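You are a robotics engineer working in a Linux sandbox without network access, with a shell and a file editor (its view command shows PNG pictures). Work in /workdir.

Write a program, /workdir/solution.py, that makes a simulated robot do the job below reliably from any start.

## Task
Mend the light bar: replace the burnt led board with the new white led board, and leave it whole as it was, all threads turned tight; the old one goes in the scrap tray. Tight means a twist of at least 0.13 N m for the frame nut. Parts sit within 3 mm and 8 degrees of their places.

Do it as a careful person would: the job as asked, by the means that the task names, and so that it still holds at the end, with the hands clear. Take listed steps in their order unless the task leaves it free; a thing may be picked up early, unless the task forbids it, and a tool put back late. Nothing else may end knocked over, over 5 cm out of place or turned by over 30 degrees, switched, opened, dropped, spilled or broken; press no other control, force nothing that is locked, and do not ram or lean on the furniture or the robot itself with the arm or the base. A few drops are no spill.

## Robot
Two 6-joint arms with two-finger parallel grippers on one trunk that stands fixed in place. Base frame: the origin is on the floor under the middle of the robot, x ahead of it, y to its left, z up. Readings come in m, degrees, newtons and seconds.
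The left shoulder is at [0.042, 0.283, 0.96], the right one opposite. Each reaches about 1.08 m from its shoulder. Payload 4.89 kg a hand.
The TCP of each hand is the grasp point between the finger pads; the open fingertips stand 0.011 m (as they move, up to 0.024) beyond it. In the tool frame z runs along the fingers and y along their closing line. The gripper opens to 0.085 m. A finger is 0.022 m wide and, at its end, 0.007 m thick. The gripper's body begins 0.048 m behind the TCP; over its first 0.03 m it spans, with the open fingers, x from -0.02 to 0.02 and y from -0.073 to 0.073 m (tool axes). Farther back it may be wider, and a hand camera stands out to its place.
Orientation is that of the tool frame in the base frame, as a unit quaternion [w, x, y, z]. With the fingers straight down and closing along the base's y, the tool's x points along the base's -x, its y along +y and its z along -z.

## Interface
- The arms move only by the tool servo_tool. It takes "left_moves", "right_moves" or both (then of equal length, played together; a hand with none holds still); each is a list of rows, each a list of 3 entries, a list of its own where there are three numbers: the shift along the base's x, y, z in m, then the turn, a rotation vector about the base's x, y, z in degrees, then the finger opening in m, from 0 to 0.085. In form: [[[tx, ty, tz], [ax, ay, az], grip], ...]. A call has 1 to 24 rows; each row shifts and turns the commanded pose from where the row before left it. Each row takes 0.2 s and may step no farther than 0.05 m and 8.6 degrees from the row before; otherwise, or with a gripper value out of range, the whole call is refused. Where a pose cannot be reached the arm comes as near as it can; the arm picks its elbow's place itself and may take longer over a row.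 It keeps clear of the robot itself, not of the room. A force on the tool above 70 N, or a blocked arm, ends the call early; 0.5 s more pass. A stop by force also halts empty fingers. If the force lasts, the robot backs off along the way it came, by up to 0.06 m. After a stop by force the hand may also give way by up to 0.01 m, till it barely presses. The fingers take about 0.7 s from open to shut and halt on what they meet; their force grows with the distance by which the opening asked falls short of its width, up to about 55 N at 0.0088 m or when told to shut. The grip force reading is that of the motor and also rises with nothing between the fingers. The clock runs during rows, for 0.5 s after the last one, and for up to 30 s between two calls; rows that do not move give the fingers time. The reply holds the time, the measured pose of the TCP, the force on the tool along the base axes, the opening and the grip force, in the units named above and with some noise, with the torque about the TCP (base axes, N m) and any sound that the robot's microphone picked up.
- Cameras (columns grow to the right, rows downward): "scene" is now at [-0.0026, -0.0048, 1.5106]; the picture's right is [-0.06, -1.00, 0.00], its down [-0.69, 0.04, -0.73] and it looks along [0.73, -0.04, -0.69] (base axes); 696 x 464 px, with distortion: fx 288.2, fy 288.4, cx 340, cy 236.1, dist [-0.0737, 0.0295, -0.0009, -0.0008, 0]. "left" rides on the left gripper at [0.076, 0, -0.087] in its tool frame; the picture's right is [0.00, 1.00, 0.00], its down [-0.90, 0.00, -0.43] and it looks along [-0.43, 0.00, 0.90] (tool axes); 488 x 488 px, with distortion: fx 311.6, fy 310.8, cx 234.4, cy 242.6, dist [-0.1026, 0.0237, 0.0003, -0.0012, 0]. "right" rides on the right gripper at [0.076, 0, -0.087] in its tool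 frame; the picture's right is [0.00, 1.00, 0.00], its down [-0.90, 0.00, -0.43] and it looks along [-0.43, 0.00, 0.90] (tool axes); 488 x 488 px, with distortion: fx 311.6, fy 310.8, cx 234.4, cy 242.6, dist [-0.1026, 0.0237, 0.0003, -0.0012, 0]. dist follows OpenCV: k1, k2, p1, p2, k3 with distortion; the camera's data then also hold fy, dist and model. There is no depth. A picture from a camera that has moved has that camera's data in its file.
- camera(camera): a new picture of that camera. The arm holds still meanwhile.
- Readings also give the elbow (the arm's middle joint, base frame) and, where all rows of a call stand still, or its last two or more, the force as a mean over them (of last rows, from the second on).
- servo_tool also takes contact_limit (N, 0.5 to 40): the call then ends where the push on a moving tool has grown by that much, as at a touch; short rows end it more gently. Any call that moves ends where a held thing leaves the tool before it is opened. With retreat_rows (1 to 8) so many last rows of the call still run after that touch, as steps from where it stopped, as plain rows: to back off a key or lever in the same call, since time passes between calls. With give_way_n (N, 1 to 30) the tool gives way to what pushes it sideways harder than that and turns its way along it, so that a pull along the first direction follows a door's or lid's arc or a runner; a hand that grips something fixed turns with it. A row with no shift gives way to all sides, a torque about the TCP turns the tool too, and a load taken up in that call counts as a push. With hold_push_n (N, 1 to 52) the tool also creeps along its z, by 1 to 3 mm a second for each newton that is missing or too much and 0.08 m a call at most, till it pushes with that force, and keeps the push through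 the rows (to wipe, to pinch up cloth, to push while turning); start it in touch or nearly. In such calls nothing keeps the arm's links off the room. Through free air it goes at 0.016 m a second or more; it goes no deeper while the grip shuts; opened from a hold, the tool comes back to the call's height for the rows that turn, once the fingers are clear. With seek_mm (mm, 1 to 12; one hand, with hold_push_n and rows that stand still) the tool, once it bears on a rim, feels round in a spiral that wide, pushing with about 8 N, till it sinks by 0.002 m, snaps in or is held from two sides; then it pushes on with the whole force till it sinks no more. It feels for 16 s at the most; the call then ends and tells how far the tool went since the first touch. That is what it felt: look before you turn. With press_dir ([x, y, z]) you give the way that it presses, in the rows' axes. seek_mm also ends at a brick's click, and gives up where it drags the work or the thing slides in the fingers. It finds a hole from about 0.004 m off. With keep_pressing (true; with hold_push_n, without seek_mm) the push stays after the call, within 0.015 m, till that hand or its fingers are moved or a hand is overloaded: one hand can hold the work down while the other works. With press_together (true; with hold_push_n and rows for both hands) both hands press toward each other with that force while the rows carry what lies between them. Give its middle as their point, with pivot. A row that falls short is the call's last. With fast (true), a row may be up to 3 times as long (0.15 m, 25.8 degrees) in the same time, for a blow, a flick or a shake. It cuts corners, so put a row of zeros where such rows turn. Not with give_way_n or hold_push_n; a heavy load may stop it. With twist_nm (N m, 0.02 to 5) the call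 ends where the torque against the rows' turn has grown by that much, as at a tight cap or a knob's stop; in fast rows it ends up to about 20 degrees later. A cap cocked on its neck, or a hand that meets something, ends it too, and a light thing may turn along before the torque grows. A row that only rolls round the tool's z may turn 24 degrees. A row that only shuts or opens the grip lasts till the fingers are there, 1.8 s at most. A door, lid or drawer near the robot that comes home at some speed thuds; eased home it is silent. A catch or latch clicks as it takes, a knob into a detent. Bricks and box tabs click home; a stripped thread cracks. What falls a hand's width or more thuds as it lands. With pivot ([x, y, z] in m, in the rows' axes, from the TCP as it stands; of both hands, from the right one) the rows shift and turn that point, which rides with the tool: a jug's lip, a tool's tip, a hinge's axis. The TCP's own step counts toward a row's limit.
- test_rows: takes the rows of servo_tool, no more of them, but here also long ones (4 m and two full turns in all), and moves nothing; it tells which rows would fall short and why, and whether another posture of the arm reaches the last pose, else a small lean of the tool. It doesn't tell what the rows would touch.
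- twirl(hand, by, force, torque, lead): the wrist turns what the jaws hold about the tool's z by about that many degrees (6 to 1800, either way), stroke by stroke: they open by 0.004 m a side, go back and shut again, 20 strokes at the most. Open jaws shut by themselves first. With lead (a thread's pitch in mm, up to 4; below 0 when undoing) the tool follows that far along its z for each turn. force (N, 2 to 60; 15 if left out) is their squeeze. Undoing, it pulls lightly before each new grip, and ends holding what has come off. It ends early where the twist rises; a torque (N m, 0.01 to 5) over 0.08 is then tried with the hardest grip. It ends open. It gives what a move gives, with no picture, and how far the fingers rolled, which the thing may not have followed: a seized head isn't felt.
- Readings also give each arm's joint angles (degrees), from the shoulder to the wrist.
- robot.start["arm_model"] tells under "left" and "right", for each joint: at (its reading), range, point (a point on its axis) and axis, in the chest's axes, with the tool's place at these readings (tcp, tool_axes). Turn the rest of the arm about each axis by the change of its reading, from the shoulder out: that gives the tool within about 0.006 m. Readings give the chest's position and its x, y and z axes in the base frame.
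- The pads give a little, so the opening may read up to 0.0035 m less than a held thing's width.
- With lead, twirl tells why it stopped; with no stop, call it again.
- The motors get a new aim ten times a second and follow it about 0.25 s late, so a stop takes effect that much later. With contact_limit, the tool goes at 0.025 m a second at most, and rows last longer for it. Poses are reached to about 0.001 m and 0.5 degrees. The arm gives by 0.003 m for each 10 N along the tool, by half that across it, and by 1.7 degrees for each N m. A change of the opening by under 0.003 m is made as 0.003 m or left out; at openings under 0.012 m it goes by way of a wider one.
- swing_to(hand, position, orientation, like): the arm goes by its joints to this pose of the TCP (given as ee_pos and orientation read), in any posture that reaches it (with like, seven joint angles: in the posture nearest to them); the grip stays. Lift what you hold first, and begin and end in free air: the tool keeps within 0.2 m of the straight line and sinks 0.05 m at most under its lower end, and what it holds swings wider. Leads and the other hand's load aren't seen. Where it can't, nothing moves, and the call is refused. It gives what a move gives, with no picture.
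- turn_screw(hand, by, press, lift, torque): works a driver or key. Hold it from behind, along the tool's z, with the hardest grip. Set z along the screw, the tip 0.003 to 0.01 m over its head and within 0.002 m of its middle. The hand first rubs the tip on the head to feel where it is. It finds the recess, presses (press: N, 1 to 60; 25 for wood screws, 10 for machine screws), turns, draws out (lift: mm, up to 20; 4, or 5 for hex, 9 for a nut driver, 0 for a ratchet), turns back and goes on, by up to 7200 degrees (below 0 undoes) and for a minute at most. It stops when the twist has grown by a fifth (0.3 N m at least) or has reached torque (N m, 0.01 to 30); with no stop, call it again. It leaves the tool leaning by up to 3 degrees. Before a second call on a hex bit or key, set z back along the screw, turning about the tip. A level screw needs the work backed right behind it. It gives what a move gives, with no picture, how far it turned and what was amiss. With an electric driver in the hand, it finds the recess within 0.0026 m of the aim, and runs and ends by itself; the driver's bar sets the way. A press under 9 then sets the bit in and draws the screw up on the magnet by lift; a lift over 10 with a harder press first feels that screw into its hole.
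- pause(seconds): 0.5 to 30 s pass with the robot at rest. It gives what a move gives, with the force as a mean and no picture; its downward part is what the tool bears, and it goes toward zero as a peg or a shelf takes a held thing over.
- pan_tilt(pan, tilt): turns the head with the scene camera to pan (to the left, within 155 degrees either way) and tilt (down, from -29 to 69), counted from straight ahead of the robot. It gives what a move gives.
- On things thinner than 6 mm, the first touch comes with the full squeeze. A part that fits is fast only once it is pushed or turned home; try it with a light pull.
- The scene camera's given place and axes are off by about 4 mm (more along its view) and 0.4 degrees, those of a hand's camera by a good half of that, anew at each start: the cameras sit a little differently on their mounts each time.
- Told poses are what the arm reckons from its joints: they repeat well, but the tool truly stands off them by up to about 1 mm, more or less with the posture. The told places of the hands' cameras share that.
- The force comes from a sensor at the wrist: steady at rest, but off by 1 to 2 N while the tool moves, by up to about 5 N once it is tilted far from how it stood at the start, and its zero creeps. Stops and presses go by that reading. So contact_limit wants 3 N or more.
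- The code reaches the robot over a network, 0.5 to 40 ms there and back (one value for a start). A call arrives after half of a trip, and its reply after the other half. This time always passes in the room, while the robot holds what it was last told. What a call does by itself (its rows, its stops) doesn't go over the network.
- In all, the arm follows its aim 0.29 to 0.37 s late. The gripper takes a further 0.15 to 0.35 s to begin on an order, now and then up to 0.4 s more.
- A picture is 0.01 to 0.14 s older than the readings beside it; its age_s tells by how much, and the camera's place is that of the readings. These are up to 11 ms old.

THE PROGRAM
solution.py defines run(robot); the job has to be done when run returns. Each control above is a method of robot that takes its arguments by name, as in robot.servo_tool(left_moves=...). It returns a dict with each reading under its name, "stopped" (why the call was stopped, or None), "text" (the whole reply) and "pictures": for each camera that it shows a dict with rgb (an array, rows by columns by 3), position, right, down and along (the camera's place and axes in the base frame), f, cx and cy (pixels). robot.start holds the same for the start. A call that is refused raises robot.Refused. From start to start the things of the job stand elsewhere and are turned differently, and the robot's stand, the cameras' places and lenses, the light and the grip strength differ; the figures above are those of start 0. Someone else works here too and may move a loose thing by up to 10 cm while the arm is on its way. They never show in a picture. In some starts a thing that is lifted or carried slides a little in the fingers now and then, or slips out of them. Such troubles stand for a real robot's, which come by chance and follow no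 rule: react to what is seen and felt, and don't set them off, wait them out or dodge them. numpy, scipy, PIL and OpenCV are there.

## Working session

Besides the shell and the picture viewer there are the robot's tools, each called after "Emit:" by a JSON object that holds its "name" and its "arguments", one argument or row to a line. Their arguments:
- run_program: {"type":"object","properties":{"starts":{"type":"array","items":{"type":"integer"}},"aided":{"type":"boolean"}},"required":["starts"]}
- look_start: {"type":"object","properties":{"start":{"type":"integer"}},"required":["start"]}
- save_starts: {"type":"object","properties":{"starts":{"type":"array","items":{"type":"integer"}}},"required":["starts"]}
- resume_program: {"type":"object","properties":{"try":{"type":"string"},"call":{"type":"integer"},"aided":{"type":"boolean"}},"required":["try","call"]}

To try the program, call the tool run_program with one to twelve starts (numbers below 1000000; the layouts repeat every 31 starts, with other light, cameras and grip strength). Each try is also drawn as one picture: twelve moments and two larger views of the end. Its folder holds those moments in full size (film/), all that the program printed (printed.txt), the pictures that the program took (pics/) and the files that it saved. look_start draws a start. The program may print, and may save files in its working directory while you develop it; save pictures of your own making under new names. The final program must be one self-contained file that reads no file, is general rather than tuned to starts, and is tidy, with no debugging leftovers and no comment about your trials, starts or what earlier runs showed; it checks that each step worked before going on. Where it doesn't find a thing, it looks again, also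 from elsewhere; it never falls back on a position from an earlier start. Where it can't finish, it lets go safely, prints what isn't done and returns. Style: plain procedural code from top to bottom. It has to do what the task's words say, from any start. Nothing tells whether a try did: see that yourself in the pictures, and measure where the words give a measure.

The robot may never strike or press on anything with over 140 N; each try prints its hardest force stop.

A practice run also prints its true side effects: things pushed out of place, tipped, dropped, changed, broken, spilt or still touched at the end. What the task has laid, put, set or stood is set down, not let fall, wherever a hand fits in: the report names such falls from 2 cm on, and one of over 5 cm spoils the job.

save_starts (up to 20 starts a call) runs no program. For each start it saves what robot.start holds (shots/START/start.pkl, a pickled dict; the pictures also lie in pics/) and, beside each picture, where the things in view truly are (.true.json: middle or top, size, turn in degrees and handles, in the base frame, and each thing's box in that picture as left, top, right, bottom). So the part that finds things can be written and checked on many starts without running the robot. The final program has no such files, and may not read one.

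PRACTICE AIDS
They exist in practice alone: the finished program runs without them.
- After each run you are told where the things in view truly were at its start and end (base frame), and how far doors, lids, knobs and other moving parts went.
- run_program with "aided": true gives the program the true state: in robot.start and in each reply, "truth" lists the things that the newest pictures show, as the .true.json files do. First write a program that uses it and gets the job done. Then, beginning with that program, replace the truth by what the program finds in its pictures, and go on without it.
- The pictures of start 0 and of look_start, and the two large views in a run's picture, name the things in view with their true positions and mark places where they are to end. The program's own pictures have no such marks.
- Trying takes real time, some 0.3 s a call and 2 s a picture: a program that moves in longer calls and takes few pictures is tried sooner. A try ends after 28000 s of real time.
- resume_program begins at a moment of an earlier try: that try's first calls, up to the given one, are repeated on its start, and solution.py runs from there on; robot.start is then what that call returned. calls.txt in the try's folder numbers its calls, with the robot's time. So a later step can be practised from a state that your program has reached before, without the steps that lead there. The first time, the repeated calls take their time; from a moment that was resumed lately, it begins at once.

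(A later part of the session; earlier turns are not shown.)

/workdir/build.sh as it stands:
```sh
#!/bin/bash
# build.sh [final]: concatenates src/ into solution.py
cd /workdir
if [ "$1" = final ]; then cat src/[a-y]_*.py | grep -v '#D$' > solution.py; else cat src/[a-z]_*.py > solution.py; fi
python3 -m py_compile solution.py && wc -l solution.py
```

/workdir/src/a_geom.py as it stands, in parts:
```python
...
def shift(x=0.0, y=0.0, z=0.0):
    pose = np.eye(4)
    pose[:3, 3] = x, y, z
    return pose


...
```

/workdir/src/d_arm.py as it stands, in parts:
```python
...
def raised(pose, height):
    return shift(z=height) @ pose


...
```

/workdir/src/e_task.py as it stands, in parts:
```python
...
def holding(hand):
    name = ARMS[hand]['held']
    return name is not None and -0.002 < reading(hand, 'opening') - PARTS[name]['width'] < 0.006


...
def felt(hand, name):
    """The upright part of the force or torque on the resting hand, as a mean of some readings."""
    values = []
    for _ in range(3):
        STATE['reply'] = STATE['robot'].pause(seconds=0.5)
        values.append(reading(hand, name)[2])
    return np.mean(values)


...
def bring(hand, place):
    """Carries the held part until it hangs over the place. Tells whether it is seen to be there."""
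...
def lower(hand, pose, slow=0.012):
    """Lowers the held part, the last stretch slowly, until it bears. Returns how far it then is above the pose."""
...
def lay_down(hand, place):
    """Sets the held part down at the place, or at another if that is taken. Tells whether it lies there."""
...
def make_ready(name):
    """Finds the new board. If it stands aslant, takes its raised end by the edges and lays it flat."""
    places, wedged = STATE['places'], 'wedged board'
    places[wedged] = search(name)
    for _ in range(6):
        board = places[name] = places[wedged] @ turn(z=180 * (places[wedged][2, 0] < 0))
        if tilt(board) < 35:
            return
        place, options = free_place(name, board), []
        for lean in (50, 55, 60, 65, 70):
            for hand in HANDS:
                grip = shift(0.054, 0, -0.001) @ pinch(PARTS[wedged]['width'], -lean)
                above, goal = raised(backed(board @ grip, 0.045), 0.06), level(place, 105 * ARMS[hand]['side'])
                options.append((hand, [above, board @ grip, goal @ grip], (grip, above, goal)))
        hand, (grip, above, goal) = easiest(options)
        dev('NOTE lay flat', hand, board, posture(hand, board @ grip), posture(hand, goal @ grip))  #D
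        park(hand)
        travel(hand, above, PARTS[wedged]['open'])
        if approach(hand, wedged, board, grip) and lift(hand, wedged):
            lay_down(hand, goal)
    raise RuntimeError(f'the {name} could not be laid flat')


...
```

View /workdir/runs/025_start12/film.png

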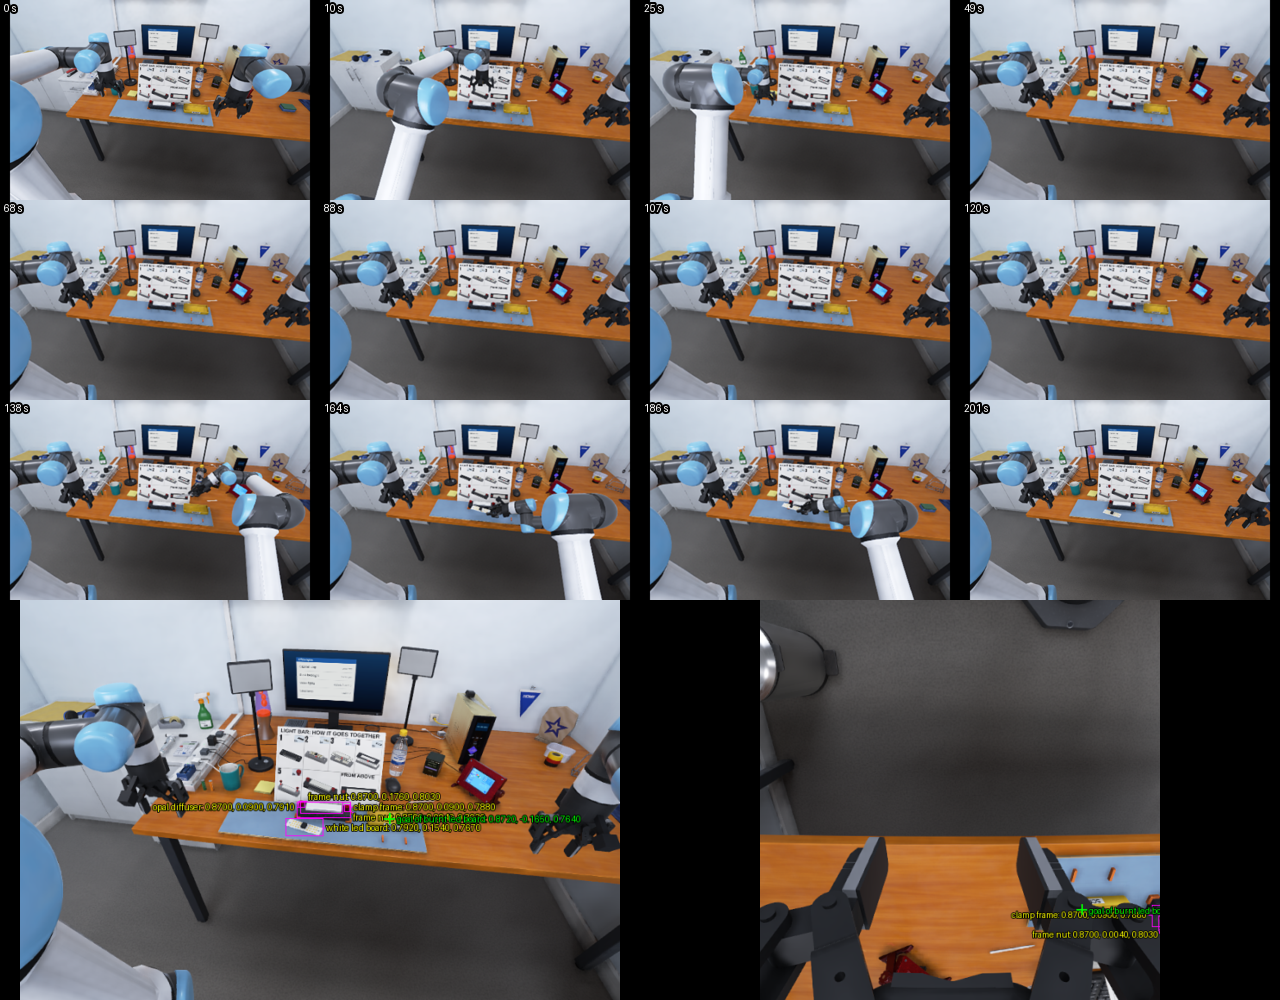

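```bash
cd /workdir && python3 - <<'E'
p='src/e_task.py'; s=open(p).read()
s=s.replace('''    for _ in range(3):
        bring(hand, place)
        if not holding(hand) or lower(hand, place) < 0.008 or not holding(hand):
            break''','''    for last_try in (False, False, True):
        bring(hand, place)
        if not holding(hand) or lower(hand, place) < 0.008 or not holding(hand) or last_try:
            break''')
s=s.replace("grip = shift(0.054, 0, -0.001) @ pinch","grip = shift(0.053, 0, 0.005) @ pinch")
s=s.replace("            lay_down(hand, goal)\n    raise RuntimeError(f'the {name} could not be laid flat')","            lay_down(hand, raised(goal, 0.005))\n    raise RuntimeError(f'the {name} could not be laid flat')")
open(p,'w').write(s)
E
./build.sh
```

```text
1336 solution.py
```

Emit:
{"name": "run_program", "arguments": {
  "starts": [12,5,18,22,23,29,30,13,6,20,24,27],
  "aided": true
}}

```text
start 12: the program ran to its end; ended at 1785 s after 637 calls; force stops 0; side effects: none; picture: runs/026_start12/film.png
truly, at the start (base frame, m): white led board middle [0.904, -0.063, 0.803], turned -111.0 degrees; opal diffuser middle [0.87, 0.09, 0.791], turned -90.0 degrees; clamp frame middle [0.87, 0.09, 0.788], turned -90.0 degrees; frame nut middle [0.87, 0.176, 0.803], turned -90.0 degrees; frame nut middle [0.87, 0.004, 0.803], turned -90.0 degrees; lightbar scrap top [0.872, -0.165, 0.764], turned -90.0 degrees
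truly, at the end (base frame, m): opal diffuser middle [0.87, 0.086, 0.791], turned -90.0 degrees; clamp frame middle [0.871, 0.086, 0.788], turned -90.0 degrees; frame nut middle [0.87, 0.173, 0.803], turned 108.0 degrees; frame nut middle [0.874, -0.031, 0.77], turned 38.0 degrees; burnt led board middle [0.871, -0.165, 0.771], turned -91.0 degrees; lightbar scrap top [0.872, -0.166, 0.764], turned -90.0 degrees
truly, parts that move: right clamp knob turns from 0 (shut) to 120 (open) degrees: 0 at the start, 0 to 0 on the way, 0 at the end; touch panel turns from 21 (shut) to 50 (open) degrees: 20.7 at the start, 20.7 to 20.7 on the way, 20.7 at the end; left clamp knob turns from 0 (shut) to 120 (open) degrees: 0 at the start, 0 to 0 on the way, 0 at the end; near dimmer dial turns from -120 (shut) to 120 (open) degrees: 0 at the start, 0 to 0 on the way, 0 at the end; near light head turns from -20 (shut) to 30 (open) degrees: 0 at the start, 0 to 0 on the way, 0 at the end; right spring contact slides from 0 (shut) to 4 (open) mm: -0 at the start, -0 to -0 on the way, -0 at the end; left spring contact slides from 0 (shut) to 4 (open) mm: -0 at the start, -0 to -0 on the way, -0 at the end; near light switch turns from -12 (shut) to 12 (open) degrees: 12 at the start, 12 to 12 on the way, 12 at the end
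Stopped because the right nut could not be tightened.
Not done: screw on right nut

start 5: the program ran to its end; ended at 1119 s after 402 calls; force stops 0; side effects: none; picture: runs/026_start5/film.png
truly, at the start (base frame, m): white led board middle [0.715, -0.14, 0.771], turned 87.0 degrees; opal diffuser middle [0.82, 0.19, 0.791], turned -90.0 degrees; clamp frame middle [0.82, 0.19, 0.788], turned -90.0 degrees; frame nut middle [0.82, 0.276, 0.803], turned -90.0 degrees; frame nut middle [0.82, 0.104, 0.803], turned -90.0 degrees; lightbar scrap top [0.822, -0.065, 0.764], turned -90.0 degrees; light bar board middle [0.775, 0.19, 0.759], turned -90.0 degrees; light bar housing middle [0.82, 0.19, 0.779], turned -90.0 degrees; scrap tray middle [0.822, -0.065, 0.773], turned -90.0 degrees
truly, at the end (base frame, m): opal diffuser middle [0.819, 0.19, 0.791], turned -91.0 degrees; clamp frame middle [0.819, 0.19, 0.788], turned -91.0 degrees; frame nut middle [0.821, 0.276, 0.803], turned 120.0 degrees; frame nut middle [0.819, 0.104, 0.803], turned 124.0 degrees; burnt led board middle [0.822, -0.064, 0.771], turned -90.0 degrees; lightbar scrap top [0.822, -0.065, 0.764], turned -90.0 degrees
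truly, parts that move: near dimmer dial turns from -120 (shut) to 120 (open) degrees: 0 at the start, 0 to 0 on the way, 0 at the end; near light head turns from -20 (shut) to 30 (open) degrees: 0 at the start, 0 to 0 on the way, 0 at the end; near light switch turns from -12 (shut) to 12 (open) degrees: 12 at the start, 12 to 12 on the way, 12 at the end; right clamp knob turns from 0 (shut) to 120 (open) degrees: 0 at the start, 0 to 0 on the way, 0 at the end; touch panel turns from 21 (shut) to 50 (open) degrees: 20.7 at the start, 20.7 to 20.7 on the way, 20.7 at the end
The light bar is mended.

start 18: the program ran to its end; ended at 1125 s after 392 calls; force stops 0; side effects: none; picture: runs/026_start18/film.png
truly, at the start (base frame, m): white led board middle [0.687, -0.011, 0.767], turned 83.0 degrees; opal diffuser middle [0.82, 0.14, 0.791], turned -90.0 degrees; clamp frame middle [0.82, 0.14, 0.788], turned -90.0 degrees; frame nut middle [0.82, 0.226, 0.803], turned -90.0 degrees; frame nut middle [0.82, 0.054, 0.803], turned -90.0 degrees; lightbar scrap top [0.822, -0.115, 0.764], turned -90.0 degrees; scrap tray middle [0.822, -0.115, 0.773], turned -90.0 degrees; light bar board middle [0.775, 0.14, 0.759], turned -90.0 degrees; light bar housing middle [0.82, 0.14, 0.779], turned -90.0 degrees; stylus middle [0.966, -0.25, 0.753], turned -78.0 degrees
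truly, at the end (base frame, m): opal diffuser middle [0.82, 0.138, 0.791], turned -90.0 degrees; clamp frame middle [0.82, 0.138, 0.788], turned -90.0 degrees; frame nut middle [0.82, 0.225, 0.803], turned 114.0 degrees; frame nut middle [0.819, 0.053, 0.803], turned 117.0 degrees; burnt led board middle [0.822, -0.116, 0.771], turned -90.0 degrees; lightbar scrap top [0.822, -0.115, 0.764], turned -90.0 degrees
truly, parts that move: near light head turns from -20 (shut) to 30 (open) degrees: 0 at the start, 0 to 0 on the way, 0 at the end; near light switch turns from -12 (shut) to 12 (open) degrees: 12 at the start, 12 to 12 on the way, 12 at the end; near dimmer dial turns from -120 (shut) to 120 (open) degrees: 0 at the start, 0 to 0 on the way, 0 at the end
The light bar is mended.

start 22: the program ran to its end; ended at 1115 s after 383 calls; force stops 0; side effects: none; picture: runs/026_start22/film.png
truly, at the start (base frame, m): white led board middle [0.634, -0.11, 0.769], turned 89.0 degrees; opal diffuser middle [0.77, 0.19, 0.791], turned -90.0 degrees; clamp frame middle [0.77, 0.19, 0.788], turned -90.0 degrees; frame nut middle [0.77, 0.276, 0.803], turned -90.0 degrees; frame nut middle [0.77, 0.104, 0.803], turned -90.0 degrees; lightbar scrap top [0.772, -0.065, 0.764], turned -90.0 degrees; light bar board middle [0.725, 0.19, 0.759], turned -90.0 degrees; light bar housing middle [0.77, 0.19, 0.779], turned -90.0 degrees; scrap tray middle [0.772, -0.065, 0.773], turned -90.0 degrees
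truly, at the end (base frame, m): opal diffuser middle [0.77, 0.189, 0.791], turned -90.0 degrees; clamp frame middle [0.77, 0.189, 0.788], turned -90.0 degrees; frame nut middle [0.771, 0.275, 0.803], turned 112.0 degrees; frame nut middle [0.77, 0.103, 0.803], turned 119.0 degrees; burnt led board middle [0.772, -0.065, 0.771], turned -90.0 degrees; lightbar scrap top [0.772, -0.065, 0.764], turned -90.0 degrees
truly, parts that move: near dimmer dial turns from -120 (shut) to 120 (open) degrees: 0 at the start, 0 to 0 on the way, 0 at the end; near light head turns from -20 (shut) to 30 (open) degrees: 0 at the start, 0 to 0 on the way, 0 at the end; near light switch turns from -12 (shut) to 12 (open) degrees: 12 at the start, 12 to 12 on the way, 12 at the end
The light bar is mended.

start 23: the program ran to its end; ended at 1130 s after 380 calls; force stops 0; side effects: none; picture: runs/026_start23/film.png
truly, at the start (base frame, m): white led board middle [0.777, -0.116, 0.773], turned 104.0 degrees; opal diffuser middle [0.87, 0.09, 0.791], turned -90.0 degrees; clamp frame middle [0.87, 0.09, 0.788], turned -90.0 degrees; frame nut middle [0.87, 0.176, 0.803], turned -90.0 degrees; frame nut middle [0.87, 0.004, 0.803], turned -90.0 degrees; lightbar scrap top [0.872, -0.165, 0.764], turned -90.0 degrees; light bar board middle [0.825, 0.09, 0.759], turned -90.0 degrees; light bar housing middle [0.87, 0.09, 0.779], turned -90.0 degrees; sticky notes middle [1.02, 0.36, 0.755], turned -97.0 degrees; mug middle [1.03, 0.5, 0.797], turned -30.0 degrees; light bar leaflet middle [1.026, 0.09, 0.883], turned -90.0 degrees
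truly, at the end (base frame, m): opal diffuser middle [0.871, 0.088, 0.791], turned -90.0 degrees; clamp frame middle [0.871, 0.088, 0.788], turned -90.0 degrees; frame nut middle [0.871, 0.174, 0.803], turned 117.0 degrees; frame nut middle [0.871, 0.002, 0.803], turned 115.0 degrees; burnt led board middle [0.872, -0.164, 0.771], turned -90.0 degrees; lightbar scrap top [0.872, -0.165, 0.764], turned -90.0 degrees
truly, parts that move: near dimmer dial turns from -120 (shut) to 120 (open) degrees: 0 at the start, 0 to 0 on the way, 0 at the end; near light head turns from -20 (shut) to 30 (open) degrees: 0 at the start, 0 to 0 on the way, 0 at the end; near light switch turns from -12 (shut) to 12 (open) degrees: 12 at the start, 12 to 12 on the way, 12 at the end; touch panel turns from 21 (shut) to 50 (open) degrees: 20.7 at the start, 20.7 to 20.7 on the way, 20.7 at the end
The light bar is mended.

start 29: the program ran to its end; ended at 1125 s after 389 calls; force stops 0; side effects: none; picture: runs/026_start29/film.png
truly, at the start (base frame, m): white led board middle [0.767, -0.27, 0.775], turned -90.0 degrees; opal diffuser middle [0.87, -0.01, 0.791], turned -90.0 degrees; clamp frame middle [0.87, -0.01, 0.788], turned -90.0 degrees; frame nut middle [0.87, 0.076, 0.803], turned -90.0 degrees; frame nut middle [0.87, -0.096, 0.803], turned -90.0 degrees; lightbar scrap top [0.872, -0.265, 0.764], turned -90.0 degrees; scrap tray middle [0.872, -0.265, 0.773], turned -90.0 degrees; light bar board middle [0.825, -0.01, 0.759], turned -90.0 degrees
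truly, at the end (base frame, m): opal diffuser middle [0.87, -0.012, 0.791], turned -90.0 degrees; clamp frame middle [0.871, -0.012, 0.788], turned -90.0 degrees; frame nut middle [0.871, 0.075, 0.803], turned 120.0 degrees; frame nut middle [0.87, -0.097, 0.803], turned 24.0 degrees; burnt led board middle [0.873, -0.265, 0.771], turned -90.0 degrees; lightbar scrap top [0.872, -0.265, 0.764], turned -90.0 degrees
truly, parts that move: near dimmer dial turns from -120 (shut) to 120 (open) degrees: 0 at the start, 0 to 0 on the way, 0 at the end; near light head turns from -20 (shut) to 30 (open) degrees: 0 at the start, 0 to 0 on the way, 0 at the end; near light switch turns from -12 (shut) to 12 (open) degrees: 12 at the start, 12 to 12 on the way, 12 at the end; touch panel turns from 21 (shut) to 50 (open) degrees: 20.7 at the start, 20.7 to 20.7 on the way, 20.7 at the end
The light bar is mended.

start 30: the program ran to its end; ended at 1224 s after 432 calls; force stops 0; side effects: none; picture: runs/026_start30/film.png
truly, at the start (base frame, m): white led board middle [0.767, -0.27, 0.775], turned -90.0 degrees; opal diffuser middle [0.87, -0.01, 0.791], turned -90.0 degrees; clamp frame middle [0.87, -0.01, 0.788], turned -90.0 degrees; frame nut middle [0.87, 0.076, 0.803], turned -90.0 degrees; frame nut middle [0.87, -0.096, 0.803], turned -90.0 degrees; lightbar scrap top [0.872, -0.265, 0.764], turned -90.0 degrees; scrap tray middle [0.872, -0.265, 0.773], turned -90.0 degrees; light bar board middle [0.825, -0.01, 0.759], turned -90.0 degrees; light bar housing middle [0.87, -0.01, 0.779], turned -90.0 degrees; stylus middle [1.016, -0.4, 0.753], turned -78.0 degrees
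truly, at the end (base frame, m): opal diffuser middle [0.87, -0.012, 0.791], turned -90.0 degrees; clamp frame middle [0.871, -0.012, 0.788], turned -90.0 degrees; frame nut middle [0.871, 0.075, 0.803], turned 127.0 degrees; frame nut middle [0.87, -0.097, 0.803], turned 114.0 degrees; burnt led board middle [0.872, -0.265, 0.771], turned -90.0 degrees; lightbar scrap top [0.872, -0.265, 0.764], turned -90.0 degrees
truly, parts that move: near dimmer dial turns from -120 (shut) to 120 (open) degrees: 0 at the start, 0 to 0 on the way, 0 at the end; near light head turns from -20 (shut) to 30 (open) degrees: 0 at the start, 0 to 0 on the way, 0 at the end; near light switch turns from -12 (shut) to 12 (open) degrees: 12 at the start, 12 to 12 on the way, 12 at the end; touch panel turns from 21 (shut) to 50 (open) degrees: 20.7 at the start, 20.7 to 20.7 on the way, 20.7 at the end
The light bar is mended.

start 13: the program ran to its end; ended at 1898 s after 659 calls; force stops 0; side effects: none; picture: runs/026_start13/film.png
truly, at the start (base frame, m): white led board middle [0.826, -0.188, 0.772], turned 88.0 degrees; opal diffuser middle [0.92, 0.14, 0.791], turned -90.0 degrees; clamp frame middle [0.92, 0.14, 0.788], turned -90.0 degrees; frame nut middle [0.92, 0.226, 0.803], turned -90.0 degrees; frame nut middle [0.92, 0.054, 0.803], turned -90.0 degrees; lightbar scrap top [0.818, 0.015, 0.764], turned 84.0 degrees; scrap tray middle [0.818, 0.015, 0.773], turned 84.0 degrees
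truly, at the end (base frame, m): opal diffuser middle [0.921, 0.137, 0.791], turned -90.0 degrees; clamp frame middle [0.921, 0.137, 0.788], turned -90.0 degrees; frame nut middle [0.921, 0.224, 0.803], turned 117.0 degrees; frame nut middle [0.844, 0.137, 0.77], turned 53.0 degrees; burnt led board middle [0.818, 0.014, 0.771], turned -96.0 degrees; lightbar scrap top [0.818, 0.015, 0.764], turned 84.0 degrees
truly, parts that move: near light head turns from -20 (shut) to 30 (open) degrees: 0 at the start, 0 to 0 on the way, 0 at the end; near light switch turns from -12 (shut) to 12 (open) degrees: 12 at the start, 12 to 12 on the way, 12 at the end; near dimmer dial turns from -120 (shut) to 120 (open) degrees: 0 at the start, 0 to 0 on the way, 0 at the end; right clamp knob turns from 0 (shut) to 120 (open) degrees: 0 at the start, 0 to 0 on the way, 0 at the end; touch panel turns from 21 (shut) to 50 (open) degrees: 20.7 at the start, 20.7 to 20.7 on the way, 20.7 at the end
Stopped because the right nut could not be tightened.
Not done: screw on right nut

start 6: the program ran to its end; ended at 1240 s after 457 calls; force stops 0; side effects: none; picture: runs/026_start6/film.png
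truly, at the start (base frame, m): white led board middle [0.849, -0.055, 0.767], turned -4.0 degrees; opal diffuser middle [0.87, 0.09, 0.791], turned -90.0 degrees; clamp frame middle [0.87, 0.09, 0.788], turned -90.0 degrees; frame nut middle [0.87, 0.176, 0.803], turned -90.0 degrees; frame nut middle [0.87, 0.004, 0.803], turned -90.0 degrees; lightbar scrap top [0.854, -0.203, 0.764], turned 85.0 degrees; scrap tray middle [0.854, -0.203, 0.773], turned 85.0 degrees; light bar board middle [0.825, 0.09, 0.759], turned -90.0 degrees; light bar housing middle [0.87, 0.09, 0.779], turned -90.0 degrees
truly, at the end (base frame, m): opal diffuser middle [0.871, 0.088, 0.791], turned -90.0 degrees; clamp frame middle [0.871, 0.088, 0.788], turned -90.0 degrees; frame nut middle [0.871, 0.174, 0.803], turned -57.0 degrees; frame nut middle [0.871, 0.002, 0.803], turned 120.0 degrees; burnt led board middle [0.854, -0.203, 0.771], turned -95.0 degrees; lightbar scrap top [0.854, -0.203, 0.764], turned 85.0 degrees
truly, parts that move: near dimmer dial turns from -120 (shut) to 120 (open) degrees: 0 at the start, 0 to 0 on the way, 0 at the end; near light head turns from -20 (shut) to 30 (open) degrees: 0 at the start, 0 to 0 on the way, 0 at the end; near light switch turns from -12 (shut) to 12 (open) degrees: 12 at the start, 12 to 12 on the way, 12 at the end; touch panel turns from 21 (shut) to 50 (open) degrees: 20.7 at the start, 20.7 to 20.7 on the way, 20.7 at the end; right spring contact slides from 0 (shut) to 4 (open) mm: -0 at the start, -0 to -0 on the way, -0 at the end
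The light bar is mended.

start 20: the program ran to its end; ended at 1154 s after 388 calls; force stops 0; side effects: none; picture: runs/026_start20/film.png
truly, at the start (base frame, m): white led board middle [0.679, -0.186, 0.767], turned 94.0 degrees; opal diffuser middle [0.82, 0.04, 0.791], turned -90.0 degrees; clamp frame middle [0.82, 0.04, 0.788], turned -90.0 degrees; frame nut middle [0.82, 0.126, 0.803], turned -90.0 degrees; frame nut middle [0.82, -0.046, 0.803], turned -90.0 degrees; lightbar scrap top [0.802, -0.233, 0.764], turned -91.0 degrees; light bar board middle [0.775, 0.04, 0.759], turned -90.0 degrees; light bar housing middle [0.82, 0.04, 0.779], turned -90.0 degrees; scrap tray middle [0.802, -0.233, 0.773], turned -91.0 degrees; light bar leaflet middle [0.976, 0.04, 0.883], turned -90.0 degrees; sticky notes middle [0.97, 0.31, 0.755], turned -97.0 degrees; mug middle [0.98, 0.45, 0.797], turned -30.0 degrees
truly, at the end (base frame, m): opal diffuser middle [0.821, 0.038, 0.791], turned -90.0 degrees; clamp frame middle [0.82, 0.038, 0.788], turned -90.0 degrees; frame nut middle [0.821, 0.125, 0.803], turned 130.0 degrees; frame nut middle [0.82, -0.047, 0.803], turned 121.0 degrees; burnt led board middle [0.801, -0.233, 0.771], turned -91.0 degrees; lightbar scrap top [0.802, -0.233, 0.764], turned -91.0 degrees
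truly, parts that move: near dimmer dial turns from -120 (shut) to 120 (open) degrees: 0 at the start, 0 to 0 on the way, 0 at the end; near light head turns from -20 (shut) to 30 (open) degrees: 0 at the start, 0 to 0 on the way, 0 at the end; near light switch turns from -12 (shut) to 12 (open) degrees: 12 at the start, 12 to 12 on the way, 12 at the end; touch panel turns from 21 (shut) to 50 (open) degrees: 20.7 at the start, 20.7 to 20.7 on the way, 20.7 at the end
The light bar is mended.

start 24: the program ran to its end; ended at 1089 s after 384 calls; force stops 0; side effects: none; picture: runs/026_start24/film.png
truly, at the start (base frame, m): white led board middle [0.638, -0.215, 0.768], turned -89.0 degrees; opal diffuser middle [0.77, 0.14, 0.791], turned -90.0 degrees; clamp frame middle [0.77, 0.14, 0.788], turned -90.0 degrees; frame nut middle [0.77, 0.226, 0.803], turned -90.0 degrees; frame nut middle [0.77, 0.054, 0.803], turned -90.0 degrees; lightbar scrap top [0.761, -0.095, 0.764], turned 93.0 degrees; mug middle [0.93, 0.55, 0.797], turned -30.0 degrees; sticky notes middle [0.92, 0.41, 0.755], turned -97.0 degrees; rechargeable battery middle [0.875, 0.635, 0.775], turned -90.0 degrees; scrap tray middle [0.761, -0.095, 0.773], turned 93.0 degrees; light bar housing middle [0.77, 0.14, 0.779], turned -90.0 degrees; light bar board middle [0.725, 0.14, 0.759], turned -90.0 degrees; rechargeable battery middle [0.875, 0.67, 0.775], turned -90.0 degrees; right spring contact middle [0.879, 0.744, 0.824], slid to -0.0 (shut 0.0, open 0.004); light bar leaflet middle [0.926, 0.14, 0.883], turned -90.0 degrees; left spring contact middle [0.879, 0.766, 0.824], slid to -0.0 (shut 0.0, open 0.004)
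truly, at the end (base frame, m): opal diffuser middle [0.771, 0.138, 0.791], turned -91.0 degrees; clamp frame middle [0.771, 0.138, 0.788], turned -90.0 degrees; frame nut middle [0.771, 0.225, 0.803], turned 114.0 degrees; frame nut middle [0.771, 0.053, 0.803], turned 99.0 degrees; burnt led board middle [0.76, -0.095, 0.771], turned -86.0 degrees; lightbar scrap top [0.761, -0.095, 0.764], turned 93.0 degrees
truly, parts that move: right spring contact slides from 0 (shut) to 4 (open) mm: -0 at the start, -0 to -0 on the way, -0 at the end; left spring contact slides from 0 (shut) to 4 (open) mm: -0 at the start, -0 to -0 on the way, -0 at the end; near dimmer dial turns from -120 (shut) to 120 (open) degrees: 0 at the start, 0 to 0 on the way, 0 at the end; near light head turns from -20 (shut) to 30 (open) degrees: 0 at the start, 0 to 0 on the way, 0 at the end; near light switch turns from -12 (shut) to 12 (open) degrees: 12 at the start, 12 to 12 on the way, 12 at the end; right clamp knob turns from 0 (shut) to 120 (open) degrees: 0 at the start, 0 to 0 on the way, 0 at the end
The light bar is mended.

start 27: the program ran to its end; ended at 1203 s after 404 calls; force stops 0; side effects: none; picture: runs/026_start27/film.png
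truly, at the start (base frame, m): white led board middle [0.767, -0.22, 0.775], turned -90.0 degrees; opal diffuser middle [0.87, 0.04, 0.791], turned -90.0 degrees; clamp frame middle [0.87, 0.04, 0.788], turned -90.0 degrees; frame nut middle [0.87, 0.126, 0.803], turned -90.0 degrees; frame nut middle [0.87, -0.046, 0.803], turned -90.0 degrees; lightbar scrap top [0.849, -0.186, 0.764], turned -93.0 degrees; scrap tray middle [0.849, -0.186, 0.773], turned -93.0 degrees
truly, at the end (base frame, m): opal diffuser middle [0.869, 0.039, 0.791], turned -90.0 degrees; clamp frame middle [0.869, 0.04, 0.788], turned -90.0 degrees; frame nut middle [0.869, 0.126, 0.803], turned 126.0 degrees; frame nut middle [0.869, -0.046, 0.803], turned -152.0 degrees; burnt led board middle [0.849, -0.185, 0.771], turned -93.0 degrees; lightbar scrap top [0.849, -0.186, 0.764], turned -93.0 degrees
truly, parts that move: near dimmer dial turns from -120 (shut) to 120 (open) degrees: 0 at the start, 0 to 0 on the way, 0 at the end; near light head turns from -20 (shut) to 30 (open) degrees: 0 at the start, 0 to 0 on the way, 0 at the end; near light switch turns from -12 (shut) to 12 (open) degrees: 12 at the start, 12 to 12 on the way, 12 at the end
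The light bar is mended.
```

```bash
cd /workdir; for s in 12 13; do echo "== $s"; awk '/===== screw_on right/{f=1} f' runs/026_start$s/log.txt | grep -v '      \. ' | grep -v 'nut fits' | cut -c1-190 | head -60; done
```

```text
== 12
#373 1011.2 ===== screw_on right nut
#373 1011.2 grasp right nut left 7.00 54.74 -4.42
#376 1014.8 sight right nut 0.98 0.99 1.00 [0.7929 -0.0400 0.7584 h-32.1 t0.0] err [-0.07 -0.97 -1.09] dyaw 17.9 tilt 0
#382 1024.1 sight right nut 1.00 0.99 0.93 [0.7928 -0.0396 0.8046 h-31.8 t1.1] err [0.95 -0.69 -1.86] dyaw 18.2 tilt 1
#382 1024.1    slid [-0.19 -0.02 0.25 0.01 1.09 0.00]
#385 1029.5 sight right nut 0.97 0.99 0.94 [0.8715 0.0029 0.8042 h-27.0 t0.1] err [0.54 -0.05 -1.32] dyaw 18.0 tilt 1
#385 1029.5    slid [0.07 -0.01 -0.11 0.01 0.02 0.00]
#385 1029.5 measure bar 0.74 0.96 [0.8704 0.0876 0.7579 h90.2 t0.0] err [0.42 -1.42 -2.09] dyaw 0.2 tilt 0
#388 1033.8 lowered 2.27 [-0.32 0.82 -2.25 -0.40 0.03 -0.16]
#390 1042.0 strokes 1 0
#394 1046.0 sight right nut 0.90 0.99 1.00 [0.8705 0.0025 0.7969 h8.1 t0.0] err [-0.52 0.51 -0.60] dyaw -71.9 tilt 0
#394 1046.0    nut off seat [0.92 0.28 6.00]
#394 1046.0 free right nut [0.7928 0.0013 0.7579 h90.2 t0.0] 0.25
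#394 1046.0 grasp right nut left 7.00 36.02 45.21
#397 1049.2 sight right nut 0.98 0.99 1.00 [0.8707 0.0021 0.7968 h-27.3 t0.0] err [-0.26 0.08 -0.66] dyaw 72.7 tilt 0
#431 1224.9 pull 0.20
#435 1228.7 pull 0.33
#439 1231.4 sight right nut 0.97 0.99 0.95 [0.8705 0.0016 0.8065 h18.0 t0.7] err [-0.39 -0.31 0.03] dyaw 29.0 tilt 0
#439 1231.4    slid [-0.32 -0.02 -3.75 0.00 0.36 -0.00]
#442 1233.4 sight right nut 1.00 0.99 0.95 [0.8710 0.0019 0.8085 h18.0 t1.2] err [0.19 -0.03 -1.04] dyaw 29.0 tilt 0
#442 1233.4    slid [0.42 0.02 -0.76 -0.00 0.54 -0.00]
#445 1238.4 sight right nut 1.00 0.99 0.94 [0.7932 0.0013 0.8037 h-29.6 t0.1] err [0.20 -0.73 -1.83] dyaw 28.4 tilt 1
#445 1238.4    slid [0.30 0.02 -0.15 -0.00 -0.01 -0.00]
#448 1243.7 lowered 0.57 [-0.78 0.09 -0.47 -0.06 0.08 -0.13]
#452 1247.7 sight right nut 1.00 0.99 1.00 [0.7929 0.0010 0.7583 h-29.6 t0.0] err [-0.14 -1.00 -1.23] dyaw 29.4 tilt 0
#452 1247.7 grasp right nut left 7.00 60.82 -4.32
#455 1250.1 sight right nut 0.98 0.99 1.00 [0.7928 0.0014 0.7583 h-29.8 t0.0] err [-0.18 -0.64 -1.20] dyaw 29.2 tilt 0
#461 1258.7 sight right nut 1.00 0.99 0.93 [0.7928 0.0013 0.8040 h-29.6 t1.1] err [1.01 0.17 -1.46] dyaw 29.4 tilt 0
#461 1258.7    slid [0.80 -0.05 0.15 0.01 1.04 0.00]
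#464 1263.7 sight right nut 1.00 0.99 0.93 [0.8699 0.0018 0.8041 h-27.5 t0.6] err [0.84 -0.17 -1.44] dyaw 29.5 tilt 1
#464 1263.7    slid [0.03 -0.08 0.05 0.00 -0.37 0.00]
#464 1263.7 measure bar 0.70 0.97 [0.8710 0.0868 0.7581 h90.0 t0.0] err [-0.02 -1.22 -1.89] dyaw -0.0 tilt 0
#467 1268.0 lowered 0.61 [-0.65 1.17 -0.53 0.09 -0.10 0.13]
#469 1276.7 strokes 1 0
#473 1280.7 sight right nut 0.95 0.99 1.00 [0.8703 0.0019 0.7967 h1.5 t0.0] err [-0.66 -0.14 -0.84] dyaw -55.5 tilt 0
#473 1280.7    nut off seat [1.07 0.63 5.55]
#473 1280.7 free right nut [0.7930 0.0008 0.7581 h90.0 t0.0] 0.25
#473 1280.7 grasp right nut left 7.00 35.95 45.09
#476 1283.8 sight right nut 0.98 0.99 1.00 [0.8705 0.0019 0.7966 h-27.3 t0.0] err [-0.47 -0.09 -0.92] dyaw -84.3 tilt 0
#510 1459.1 pull -0.40
#514 1463.0 pull -0.70
#518 1465.6 sight right nut 0.92 0.99 0.95 [0.8706 0.0018 0.8060 h17.9 t0.3] err [-0.40 -0.20 -0.47] dyaw 53.9 tilt 0
#518 1465.6    slid [-0.12 -0.02 -3.45 -0.00 0.06 -0.00]
#521 1467.6 sight right nut 0.97 0.99 0.95 [0.8707 0.0018 0.8086 h17.9 t1.0] err [-0.14 -0.12 -0.91] dyaw 53.9 tilt 0
#521 1467.6    slid [0.16 0.08 -0.54 -0.01 0.80 -0.00]
#524 1472.5 sight right nut 1.00 0.99 0.94 [0.7938 0.0006 0.8038 h-29.9 t0.2] err [0.85 -0.43 -1.70] dyaw 54.1 tilt 1
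#524 1472.5    slid [0.42 0.01 -0.63 -0.00 0.17 0.00]
#527 1477.9 lowered 0.30 [-0.37 -0.63 -0.25 -0.03 0.22 0.09]
#531 1481.9 sight right nut 1.00 0.99 1.00 [0.7923 0.0003 0.7582 h-29.9 t0.0] err [0.30 -0.71 -1.32] dyaw 54.1 tilt 0
#531 1481.9 grasp right nut left 7.00 60.86 -4.56
#534 1484.3 sight right nut 1.00 0.99 1.00 [0.7924 0.0005 0.7582 h-29.8 t0.0] err [0.36 -0.53 -1.27] dyaw 54.2 tilt 0
#540 1493.6 sight right nut 1.00 0.99 0.93 [0.7929 0.0006 0.8041 h-29.9 t1.2] err [0.12 -0.53 -1.42] dyaw 54.1 tilt 0
#540 1493.6    slid [0.19 -0.01 0.07 0.01 1.46 0.00]
#543 1498.5 sight right nut 0.92 0.98 0.94 [0.8707 0.0009 0.8050 h-27.4 t0.5] err [-0.33 -0.02 -0.54] dyaw 53.6 tilt 1
#543 1498.5    slid [0.13 0.24 0.69 -0.05 -0.00 0.00]
#543 1498.5 measure bar 0.70 0.96 [0.8708 0.0864 0.7581 h89.9 t0.0] err [-0.16 -1.60 -1.89] dyaw -0.1 tilt 0
#546 1502.8 lowered 1.33 [-0.45 0.82 -1.27 0.09 -0.12 -0.04]
#551 1536.0 strokes 4 0
#555 1540.1 sight right nut 0.89 0.99 1.00 [0.8706 0.0016 0.7957 h17.8 t0.0] err [-0.40 0.58 -0.82] dyaw 53.8 tilt 0
#555 1540.1    nut off seat [1.17 0.05 4.57]
== 13
#325 893.1 ===== screw_on right nut
#325 893.1 grasp right nut left 13.00 70.95 -21.81
#328 896.6 sight right nut 1.00 0.99 1.00 [0.8429 0.1395 0.7597 h-19.7 t0.0] err [-0.06 -0.53 0.21] dyaw 19.3 tilt 0
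#334 906.0 sight right nut 1.00 0.99 0.94 [0.8423 0.1398 0.8055 h-19.6 t0.3] err [0.34 -0.25 -0.00] dyaw 19.4 tilt 1
#334 906.0    slid [-0.27 -0.05 0.26 0.01 0.28 0.00]
#337 912.6 sight right nut 0.97 0.99 0.94 [0.9218 0.0533 0.8051 h-23.1 t0.3] err [-0.20 0.29 -0.38] dyaw 18.9 tilt 1
#337 912.6    slid [0.30 0.10 -0.29 -0.01 0.01 -0.00]
#337 912.6 measure bar 0.66 0.96 [0.9216 0.1379 0.7579 h89.9 t0.0] err [0.61 -1.07 -2.12] dyaw -0.1 tilt 0
#340 916.7 lowered 2.86 [-0.78 0.95 -2.75 -0.02 0.19 0.16]
#342 924.5 strokes 1 0
#346 928.5 sight right nut 0.98 0.99 1.00 [0.9209 0.0523 0.7975 h22.1 t0.0] err [-0.10 -0.68 -0.03] dyaw -70.9 tilt 0
#346 928.5    nut off seat [0.39 0.61 6.59]
#346 928.5 free right nut [0.8435 0.0520 0.7579 h89.9 t0.0] 2464.00
#346 928.5 free right nut [0.8435 0.0090 0.7579 h89.9 t0.0] 2444.95
#346 928.5 free right nut [0.8436 0.0950 0.7579 h89.9 t0.0] 2163.59
#349 932.9 free right nut [0.8095 0.0521 0.7579 h89.9 t0.0] 2464.00
#349 932.9 free right nut [0.8436 0.1380 0.7579 h89.9 t0.0] 39.31
#349 932.9 grasp right nut left 16.00 42.48 45.44
#352 937.1 sight right nut 0.98 0.99 1.00 [0.9209 0.0525 0.7973 h-23.1 t0.0] err [-0.13 -0.45 -0.22] dyaw 63.9 tilt 0
#386 1112.5 pull 0.27
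#390 1116.4 pull 0.17
#394 1119.6 sight right nut 0.97 0.99 0.95 [0.9206 0.0525 0.8071 h21.8 t0.4] err [-0.36 -0.46 0.58] dyaw 16.8 tilt 0
#394 1119.6    slid [-0.42 -0.07 -3.42 0.01 0.44 0.00]
#397 1121.6 sight right nut 0.94 0.99 0.95 [0.9213 0.0527 0.8096 h21.8 t0.8] err [0.40 -0.27 0.08] dyaw 16.8 tilt 0
#397 1121.6    slid [0.48 -0.04 -0.38 0.01 0.30 0.00]
#400 1128.2 sight right nut 1.00 0.99 0.95 [0.8436 0.1375 0.8050 h-19.7 t0.1] err [-0.37 -0.50 0.55] dyaw 17.3 tilt 1
#400 1128.2    slid [-0.21 -0.04 0.28 -0.00 0.16 -0.00]
#403 1133.3 lowered 2.48 [-1.65 -0.35 -2.09 -0.02 0.14 -0.11]
#407 1137.4 sight right nut 1.00 0.99 1.00 [0.8443 0.1370 0.7598 h-19.7 t0.0] err [0.30 -0.02 0.30] dyaw 17.3 tilt 0
#407 1137.4 grasp right nut left 13.00 70.44 -21.56
#410 1139.7 sight right nut 1.00 0.99 1.00 [0.8443 0.1373 0.7596 h-19.9 t0.0] err [0.33 0.30 0.05] dyaw 17.1 tilt 0
#416 1148.5 sight right nut 0.97 0.99 0.94 [0.8434 0.1376 0.8049 h-20.0 t0.5] err [-0.55 0.54 0.45] dyaw 17.0 tilt 0
#416 1148.5    slid [-0.25 -0.06 0.20 0.01 0.64 -0.00]
#419 1155.0 sight right nut 1.00 0.99 0.94 [0.9211 0.0522 0.8044 h-23.1 t0.4] err [0.03 -0.74 -0.11] dyaw 16.9 tilt 1
#419 1155.0    slid [0.22 0.11 -0.32 -0.00 -0.05 -0.00]
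#419 1155.0 measure bar 0.61 0.96 [0.9218 0.1374 0.7579 h89.9 t0.0] err [0.81 -1.62 -2.06] dyaw -0.1 tilt 0
#422 1159.2 lowered 2.42 [-0.70 1.10 -2.32 -0.03 -0.22 0.00]
#424 1166.7 strokes 1 0
#428 1170.8 sight right nut 0.98 0.99 1.00 [0.9213 0.0526 0.7971 h21.9 t0.0] err [0.30 0.59 -0.38] dyaw -72.1 tilt 0
#428 1170.8    nut off seat [1.21 0.29 6.18]
#428 1170.8 free right nut [0.8436 0.0516 0.7579 h89.9 t0.0] 2464.00
#428 1170.8 free right nut [0.8437 0.0946 0.7579 h89.9 t0.0] 2202.38
#428 1170.8 free right nut [0.8435 0.0086 0.7579 h89.9 t0.0] 2445.30
#431 1175.0 free right nut [0.8096 0.0517 0.7579 h89.9 t0.0] 2464.00
#431 1175.0 free right nut [0.8438 0.1376 0.7579 h89.9 t0.0] 46.76
#431 1175.0 grasp right nut left 16.00 42.39 45.34
#434 1179.2 sight right nut 1.00 0.99 1.00 [0.9212 0.0520 0.7971 h-23.1 t0.0] err [0.21 -0.04 -0.37] dyaw 62.9 tilt 0
#468 1354.5 pull 0.60
#472 1358.4 pull 0.73
#476 1361.6 sight right nut 0.92 0.99 0.95 [0.9204 0.0514 0.8075 h21.9 t0.4] err [-0.65 0.37 0.99] dyaw 16.9 tilt 0
#476 1361.6    slid [-1.12 -0.08 -3.02 0.01 -0.23 -0.00]
#479 1363.6 sight right nut 0.94 0.99 0.95 [0.9208 0.0516 0.8099 h21.9 t0.3] err [-0.20 -0.45 0.37] dyaw 16.9 tilt 0
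#479 1363.6    slid [0.33 -0.05 -0.52 0.00 0.08 -0.00]
#482 1370.1 sight right nut 1.00 0.99 0.95 [0.8441 0.1374 0.8048 h-19.7 t0.1] err [0.11 -0.57 0.26] dyaw 16.3 tilt 0
#482 1370.1    slid [-0.22 -0.04 0.10 -0.01 0.23 0.00]
#485 1375.5 lowered 2.33 [-0.98 0.05 -2.15 -0.02 0.10 -0.18]
#489 1379.5 sight right nut 1.00 0.99 1.00 [0.8443 0.1372 0.7601 h-19.7 t0.0] err [0.29 0.23 0.57] dyaw 16.3 tilt 0
#489 1379.5 grasp right nut left 13.00 70.46 -21.69
#492 1381.9 sight right nut 1.00 0.99 1.00 [0.8444 0.1374 0.7597 h-19.8 t0.0] err [0.38 0.35 0.22] dyaw 16.2 tilt 0
#498 1390.8 sight right nut 0.97 0.99 0.94 [0.8437 0.1373 0.8050 h-20.1 t0.1] err [-0.28 0.29 -0.51] dyaw 16.9 tilt 1
```

```bash
cd /workdir && for s in 12 13; do echo "== $s"; awk '/===== screw_on right/{f=1} f' runs/026_start$s/log.txt | grep  '      \. ' | grep -B4 -A1 'twist_nm' | cut -c1-260 | head -24; done; grep -h 'strokes' runs/026*/log.txt | awk '{print $4}' | sort -n | uniq -c
```

```text
== 12
#386 1031.5       . l 6  [867.50 0.40 841.40] e [-0.20 -0.20 -0.20] op 20.90 F [-0.40 -0.10 1.10] Tz 0.00 el 31.80  
#387 1032.6       . l 2 {'contact_limit': 3.5} [867.60 0.40 836.40] e [-0.10 -0.20 0.10] op 20.90 F [-0.50 0.00 1.60] Tz 0.01 el 32.20  
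#388 1033.8       . l 4 {'contact_limit': 3.5} [867.50 1.40 834.60] e  op 20.90 F [-1.30 -1.10 1.40] Tz 0.05 el 32.60 STOP stopped in row 3 (left hand): the force on the tool changed by as much as was asked; the commanded pose now li 
#389 1036.6       . l 11  [869.70 5.30 834.40] e [-0.10 0.70 0.30] op 20.90 F [-2.10 6.40 2.50] Tz 0.02 el 32.00  
#390 1042.0       . l 24 {'twist_nm': 0.08} [867.20 1.80 834.70] e  op 20.10 F [0.10 -0.20 0.00] Tz 0.01 el 35.20 STOP stopped in row 15 (left hand): the torque grew by the amount asked; the commanded pose is now the measured one 
#391 1043.2       . l 1  [867.20 1.80 834.70] e [0.00 0.00 0.00] op 32.30 F [0.50 -0.50 0.30] Tz 0.01 el 35.30  
--
#465 1265.7       . l 6  [867.00 -0.30 841.00] e [-0.40 0.00 -0.80] op 20.50 F [-0.80 -0.60 1.00] Tz 0.00 el 32.30  
#466 1266.7       . l 2 {'contact_limit': 3.5} [867.00 -0.20 837.10] e [-0.40 0.10 0.40] op 20.50 F [-0.40 -0.90 0.90] Tz 0.04 el 32.70  
#467 1268.0       . l 4 {'contact_limit': 3.5} [867.60 1.00 833.30] e  op 20.50 F [0.20 -0.60 2.30] Tz 0.06 el 33.00 STOP stopped in row 4 (left hand): the force on the tool changed by as much as was asked; the commanded pose now li 
#468 1270.8       . l 11  [869.60 4.40 833.50] e [-0.30 0.10 0.70] op 20.10 F [-0.20 3.90 1.90] Tz 0.02 el 31.90  
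#469 1276.7       . l 24 {'twist_nm': 0.08} [866.20 1.40 834.20] e  op 20.90 F [-0.60 -1.10 1.60] Tz 0.01 el 35.30 STOP stopped in row 16 (left hand): the torque grew by the amount asked; the commanded pose is now the measured one 
#470 1277.9       . l 1  [866.20 1.40 834.20] e [0.00 0.00 0.00] op 31.90 F [0.00 -1.20 1.60] Tz 0.02 el 35.30  
--
#544 1500.5       . l 6  [867.70 0.60 841.50] e [0.20 0.70 -0.40] op 20.90 F [-0.40 -0.90 1.80] Tz 0.02 el 33.50  
#545 1501.5       . l 2 {'contact_limit': 3.5} [867.50 0.80 836.50] e [0.00 0.90 0.30] op 20.90 F [-1.10 -1.00 1.00] Tz 0.02 el 33.90  
#546 1502.8       . l 4 {'contact_limit': 3.5} [867.50 0.80 833.50] e  op 20.90 F [-0.60 -1.70 1.90] Tz 0.07 el 34.10 STOP stopped in row 3 (left hand): the force on the tool changed by as much as was asked; the commanded pose now li 
#547 1505.6       . l 11  [869.80 4.00 833.10] e [-0.40 0.40 0.10] op 20.90 F [-4.50 2.30 2.90] Tz 0.04 el 32.40  
#548 1514.4       . l 24 {'twist_nm': 0.08} [869.80 4.80 832.20] e [-0.40 1.20 -0.70] op 20.10 F [-3.40 4.50 1.70] Tz 0.06 el 32.80  
#549 1523.4       . l 24 {'twist_nm': 0.08} [869.50 4.80 832.00] e [-0.70 1.20 -0.70] op 20.90 F [-2.40 3.80 1.60] Tz 0.05 el 33.80  
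#550 1530.8       . l 24 {'twist_nm': 0.08} [869.70 4.70 832.50] e [-0.50 1.10 -0.00] op 20.10 F [-3.80 4.10 2.10] Tz 0.04 el 33.20  
#551 1536.0       . l 24 {'twist_nm': 0.08} [867.20 0.50 832.60] e  op 20.90 F [-1.00 -0.80 1.40] Tz 0.01 el 33.70 STOP stopped in row 14 (left hand): the torque grew by the amount asked; the commanded pose is now the measured one 
#552 1537.2       . l 1  [867.20 0.40 832.50] e [0.00 -0.10 -0.10] op 31.90 F [-0.70 -1.40 1.50] Tz 0.03 el 33.70  
--
== 13
#338 914.6       . l 6  [917.00 50.60 842.90] e [0.20 0.40 0.10] op 20.70 F [-0.30 -1.20 -1.10] Tz 0.04 el 27.80  
#339 915.6       . l 2 {'contact_limit': 3.5} [916.70 50.50 836.90] e [-0.10 0.30 -0.10] op 21.30 F [0.00 -0.90 -1.00] Tz 0.05 el 28.10  
#340 916.7       . l 4 {'contact_limit': 3.5} [916.60 51.10 835.90] e  op 20.70 F [-0.50 -0.70 -0.20] Tz 0.06 el 28.40 STOP stopped in row 3 (left hand): the force on the tool changed by as much as was asked; the commanded pose now li 
#341 919.6       . l 11  [919.30 57.00 835.80] e [-0.40 0.40 0.40] op 20.70 F [-4.10 3.70 0.00] Tz -0.03 el 28.70  
#342 924.5       . l 24 {'twist_nm': 0.08} [916.40 51.10 836.00] e  op 19.90 F [-0.40 -1.20 -1.00] Tz 0.07 el 28.70 STOP stopped in row 13 (left hand): the torque grew by the amount asked; the commanded pose is now the measured one 
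#343 925.7       . l 1  [916.40 51.20 836.00] e [0.00 0.10 0.00] op 32.50 F [0.10 -1.60 -1.20] Tz 0.06 el 28.70  
--
#420 1157.0       . l 6  [916.30 50.30 843.10] e [-0.60 0.70 0.20] op 20.70 F [-0.60 -2.10 -1.30] Tz 0.07 el 28.50  
#421 1158.0       . l 2 {'contact_limit': 3.5} [916.80 50.50 837.70] e [-0.10 0.90 0.50] op 20.70 F [0.00 -1.20 -0.70] Tz 0.06 el 29.00  
#422 1159.2       . l 4 {'contact_limit': 3.5} [916.60 50.70 835.60] e  op 20.70 F [-0.80 -0.70 -0.70] Tz 0.04 el 29.30 STOP stopped in row 3 (left hand): the force on the tool changed by as much as was asked; the commanded pose now li 
#423 1162.0       . l 11  [919.50 56.80 835.40] e [-0.30 0.70 0.30] op 20.70 F [-2.30 3.70 0.90] Tz 0.00 el 28.40  
#424 1166.7       . l 24 {'twist_nm': 0.08} [916.40 50.60 835.30] e  op 19.90 F [-0.40 -0.80 -0.40] Tz 0.07 el 28.60 STOP stopped in row 14 (left hand): the torque grew by the amount asked; the commanded pose is now the measured one 
#425 1168.0       . l 1  [916.40 50.70 835.20] e [0.00 0.10 -0.10] op 32.50 F [-0.10 -1.00 -0.70] Tz 0.05 el 28.50  
--
#502 1399.2       . l 6  [915.70 49.80 842.90] e [-0.90 0.40 0.00] op 20.70 F [-1.10 -1.00 -1.00] Tz 0.01 el 28.40  
#503 1400.6       . l 2 {'contact_limit': 3.5} [916.80 50.30 836.40] e  op 20.70 F [-1.00 1.70 -1.70] Tz 0.05 el 28.60 STOP stopped in row 2 (left hand): the force on the tool changed by as much as was asked; the commanded pose now li 
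#504 1401.8       . l 4 {'contact_limit': 3.5} [916.50 50.30 836.30] e  op 20.70 F [-1.80 0.30 -1.10] Tz 0.06 el 29.20 STOP stopped in row 3 (left hand): the force on the tool changed by as much as was asked; the commanded pose now li 
#505 1404.7       . l 11  [919.00 56.60 836.20] e [-0.80 0.60 0.40] op 20.70 F [0.90 3.10 -1.20] Tz 0.00 el 27.90  
#506 1413.6       . l 24 {'twist_nm': 0.08} [919.10 57.00 836.70] e [-0.70 1.00 0.70] op 19.90 F [-0.80 5.20 -0.50] Tz 0.02 el 27.50  
#507 1419.0       . l 24 {'twist_nm': 0.08} [915.70 50.60 836.10] e  op 20.70 F [0.00 -1.00 -0.90] Tz 0.01 el 30.60 STOP stopped in row 15 (left hand): the torque grew by the amount asked; the commanded pose is now the measured one 
#508 1420.4       . l 1  [915.70 50.50 836.00] e [0.00 -0.10 -0.10] op 31.90 F [-0.60 -1.10 -1.20] Tz 0.04 el 30.70  
--
#585 1651.2       . l 6  [916.00 49.00 841.70] e [-0.10 0.00 -0.70] op 19.90 F [-0.60 -1.50 -1.20] Tz 0.06 el 29.80  
#586 1652.2       . l 2 {'contact_limit': 3.5} [916.10 49.40 837.00] e [0.00 0.40 0.20] op 19.90 F [-0.70 -1.40 -0.90] Tz 0.09 el 30.20  
      5 1
      1 2
      1 3
      1 4
     21 22
      1 23
```

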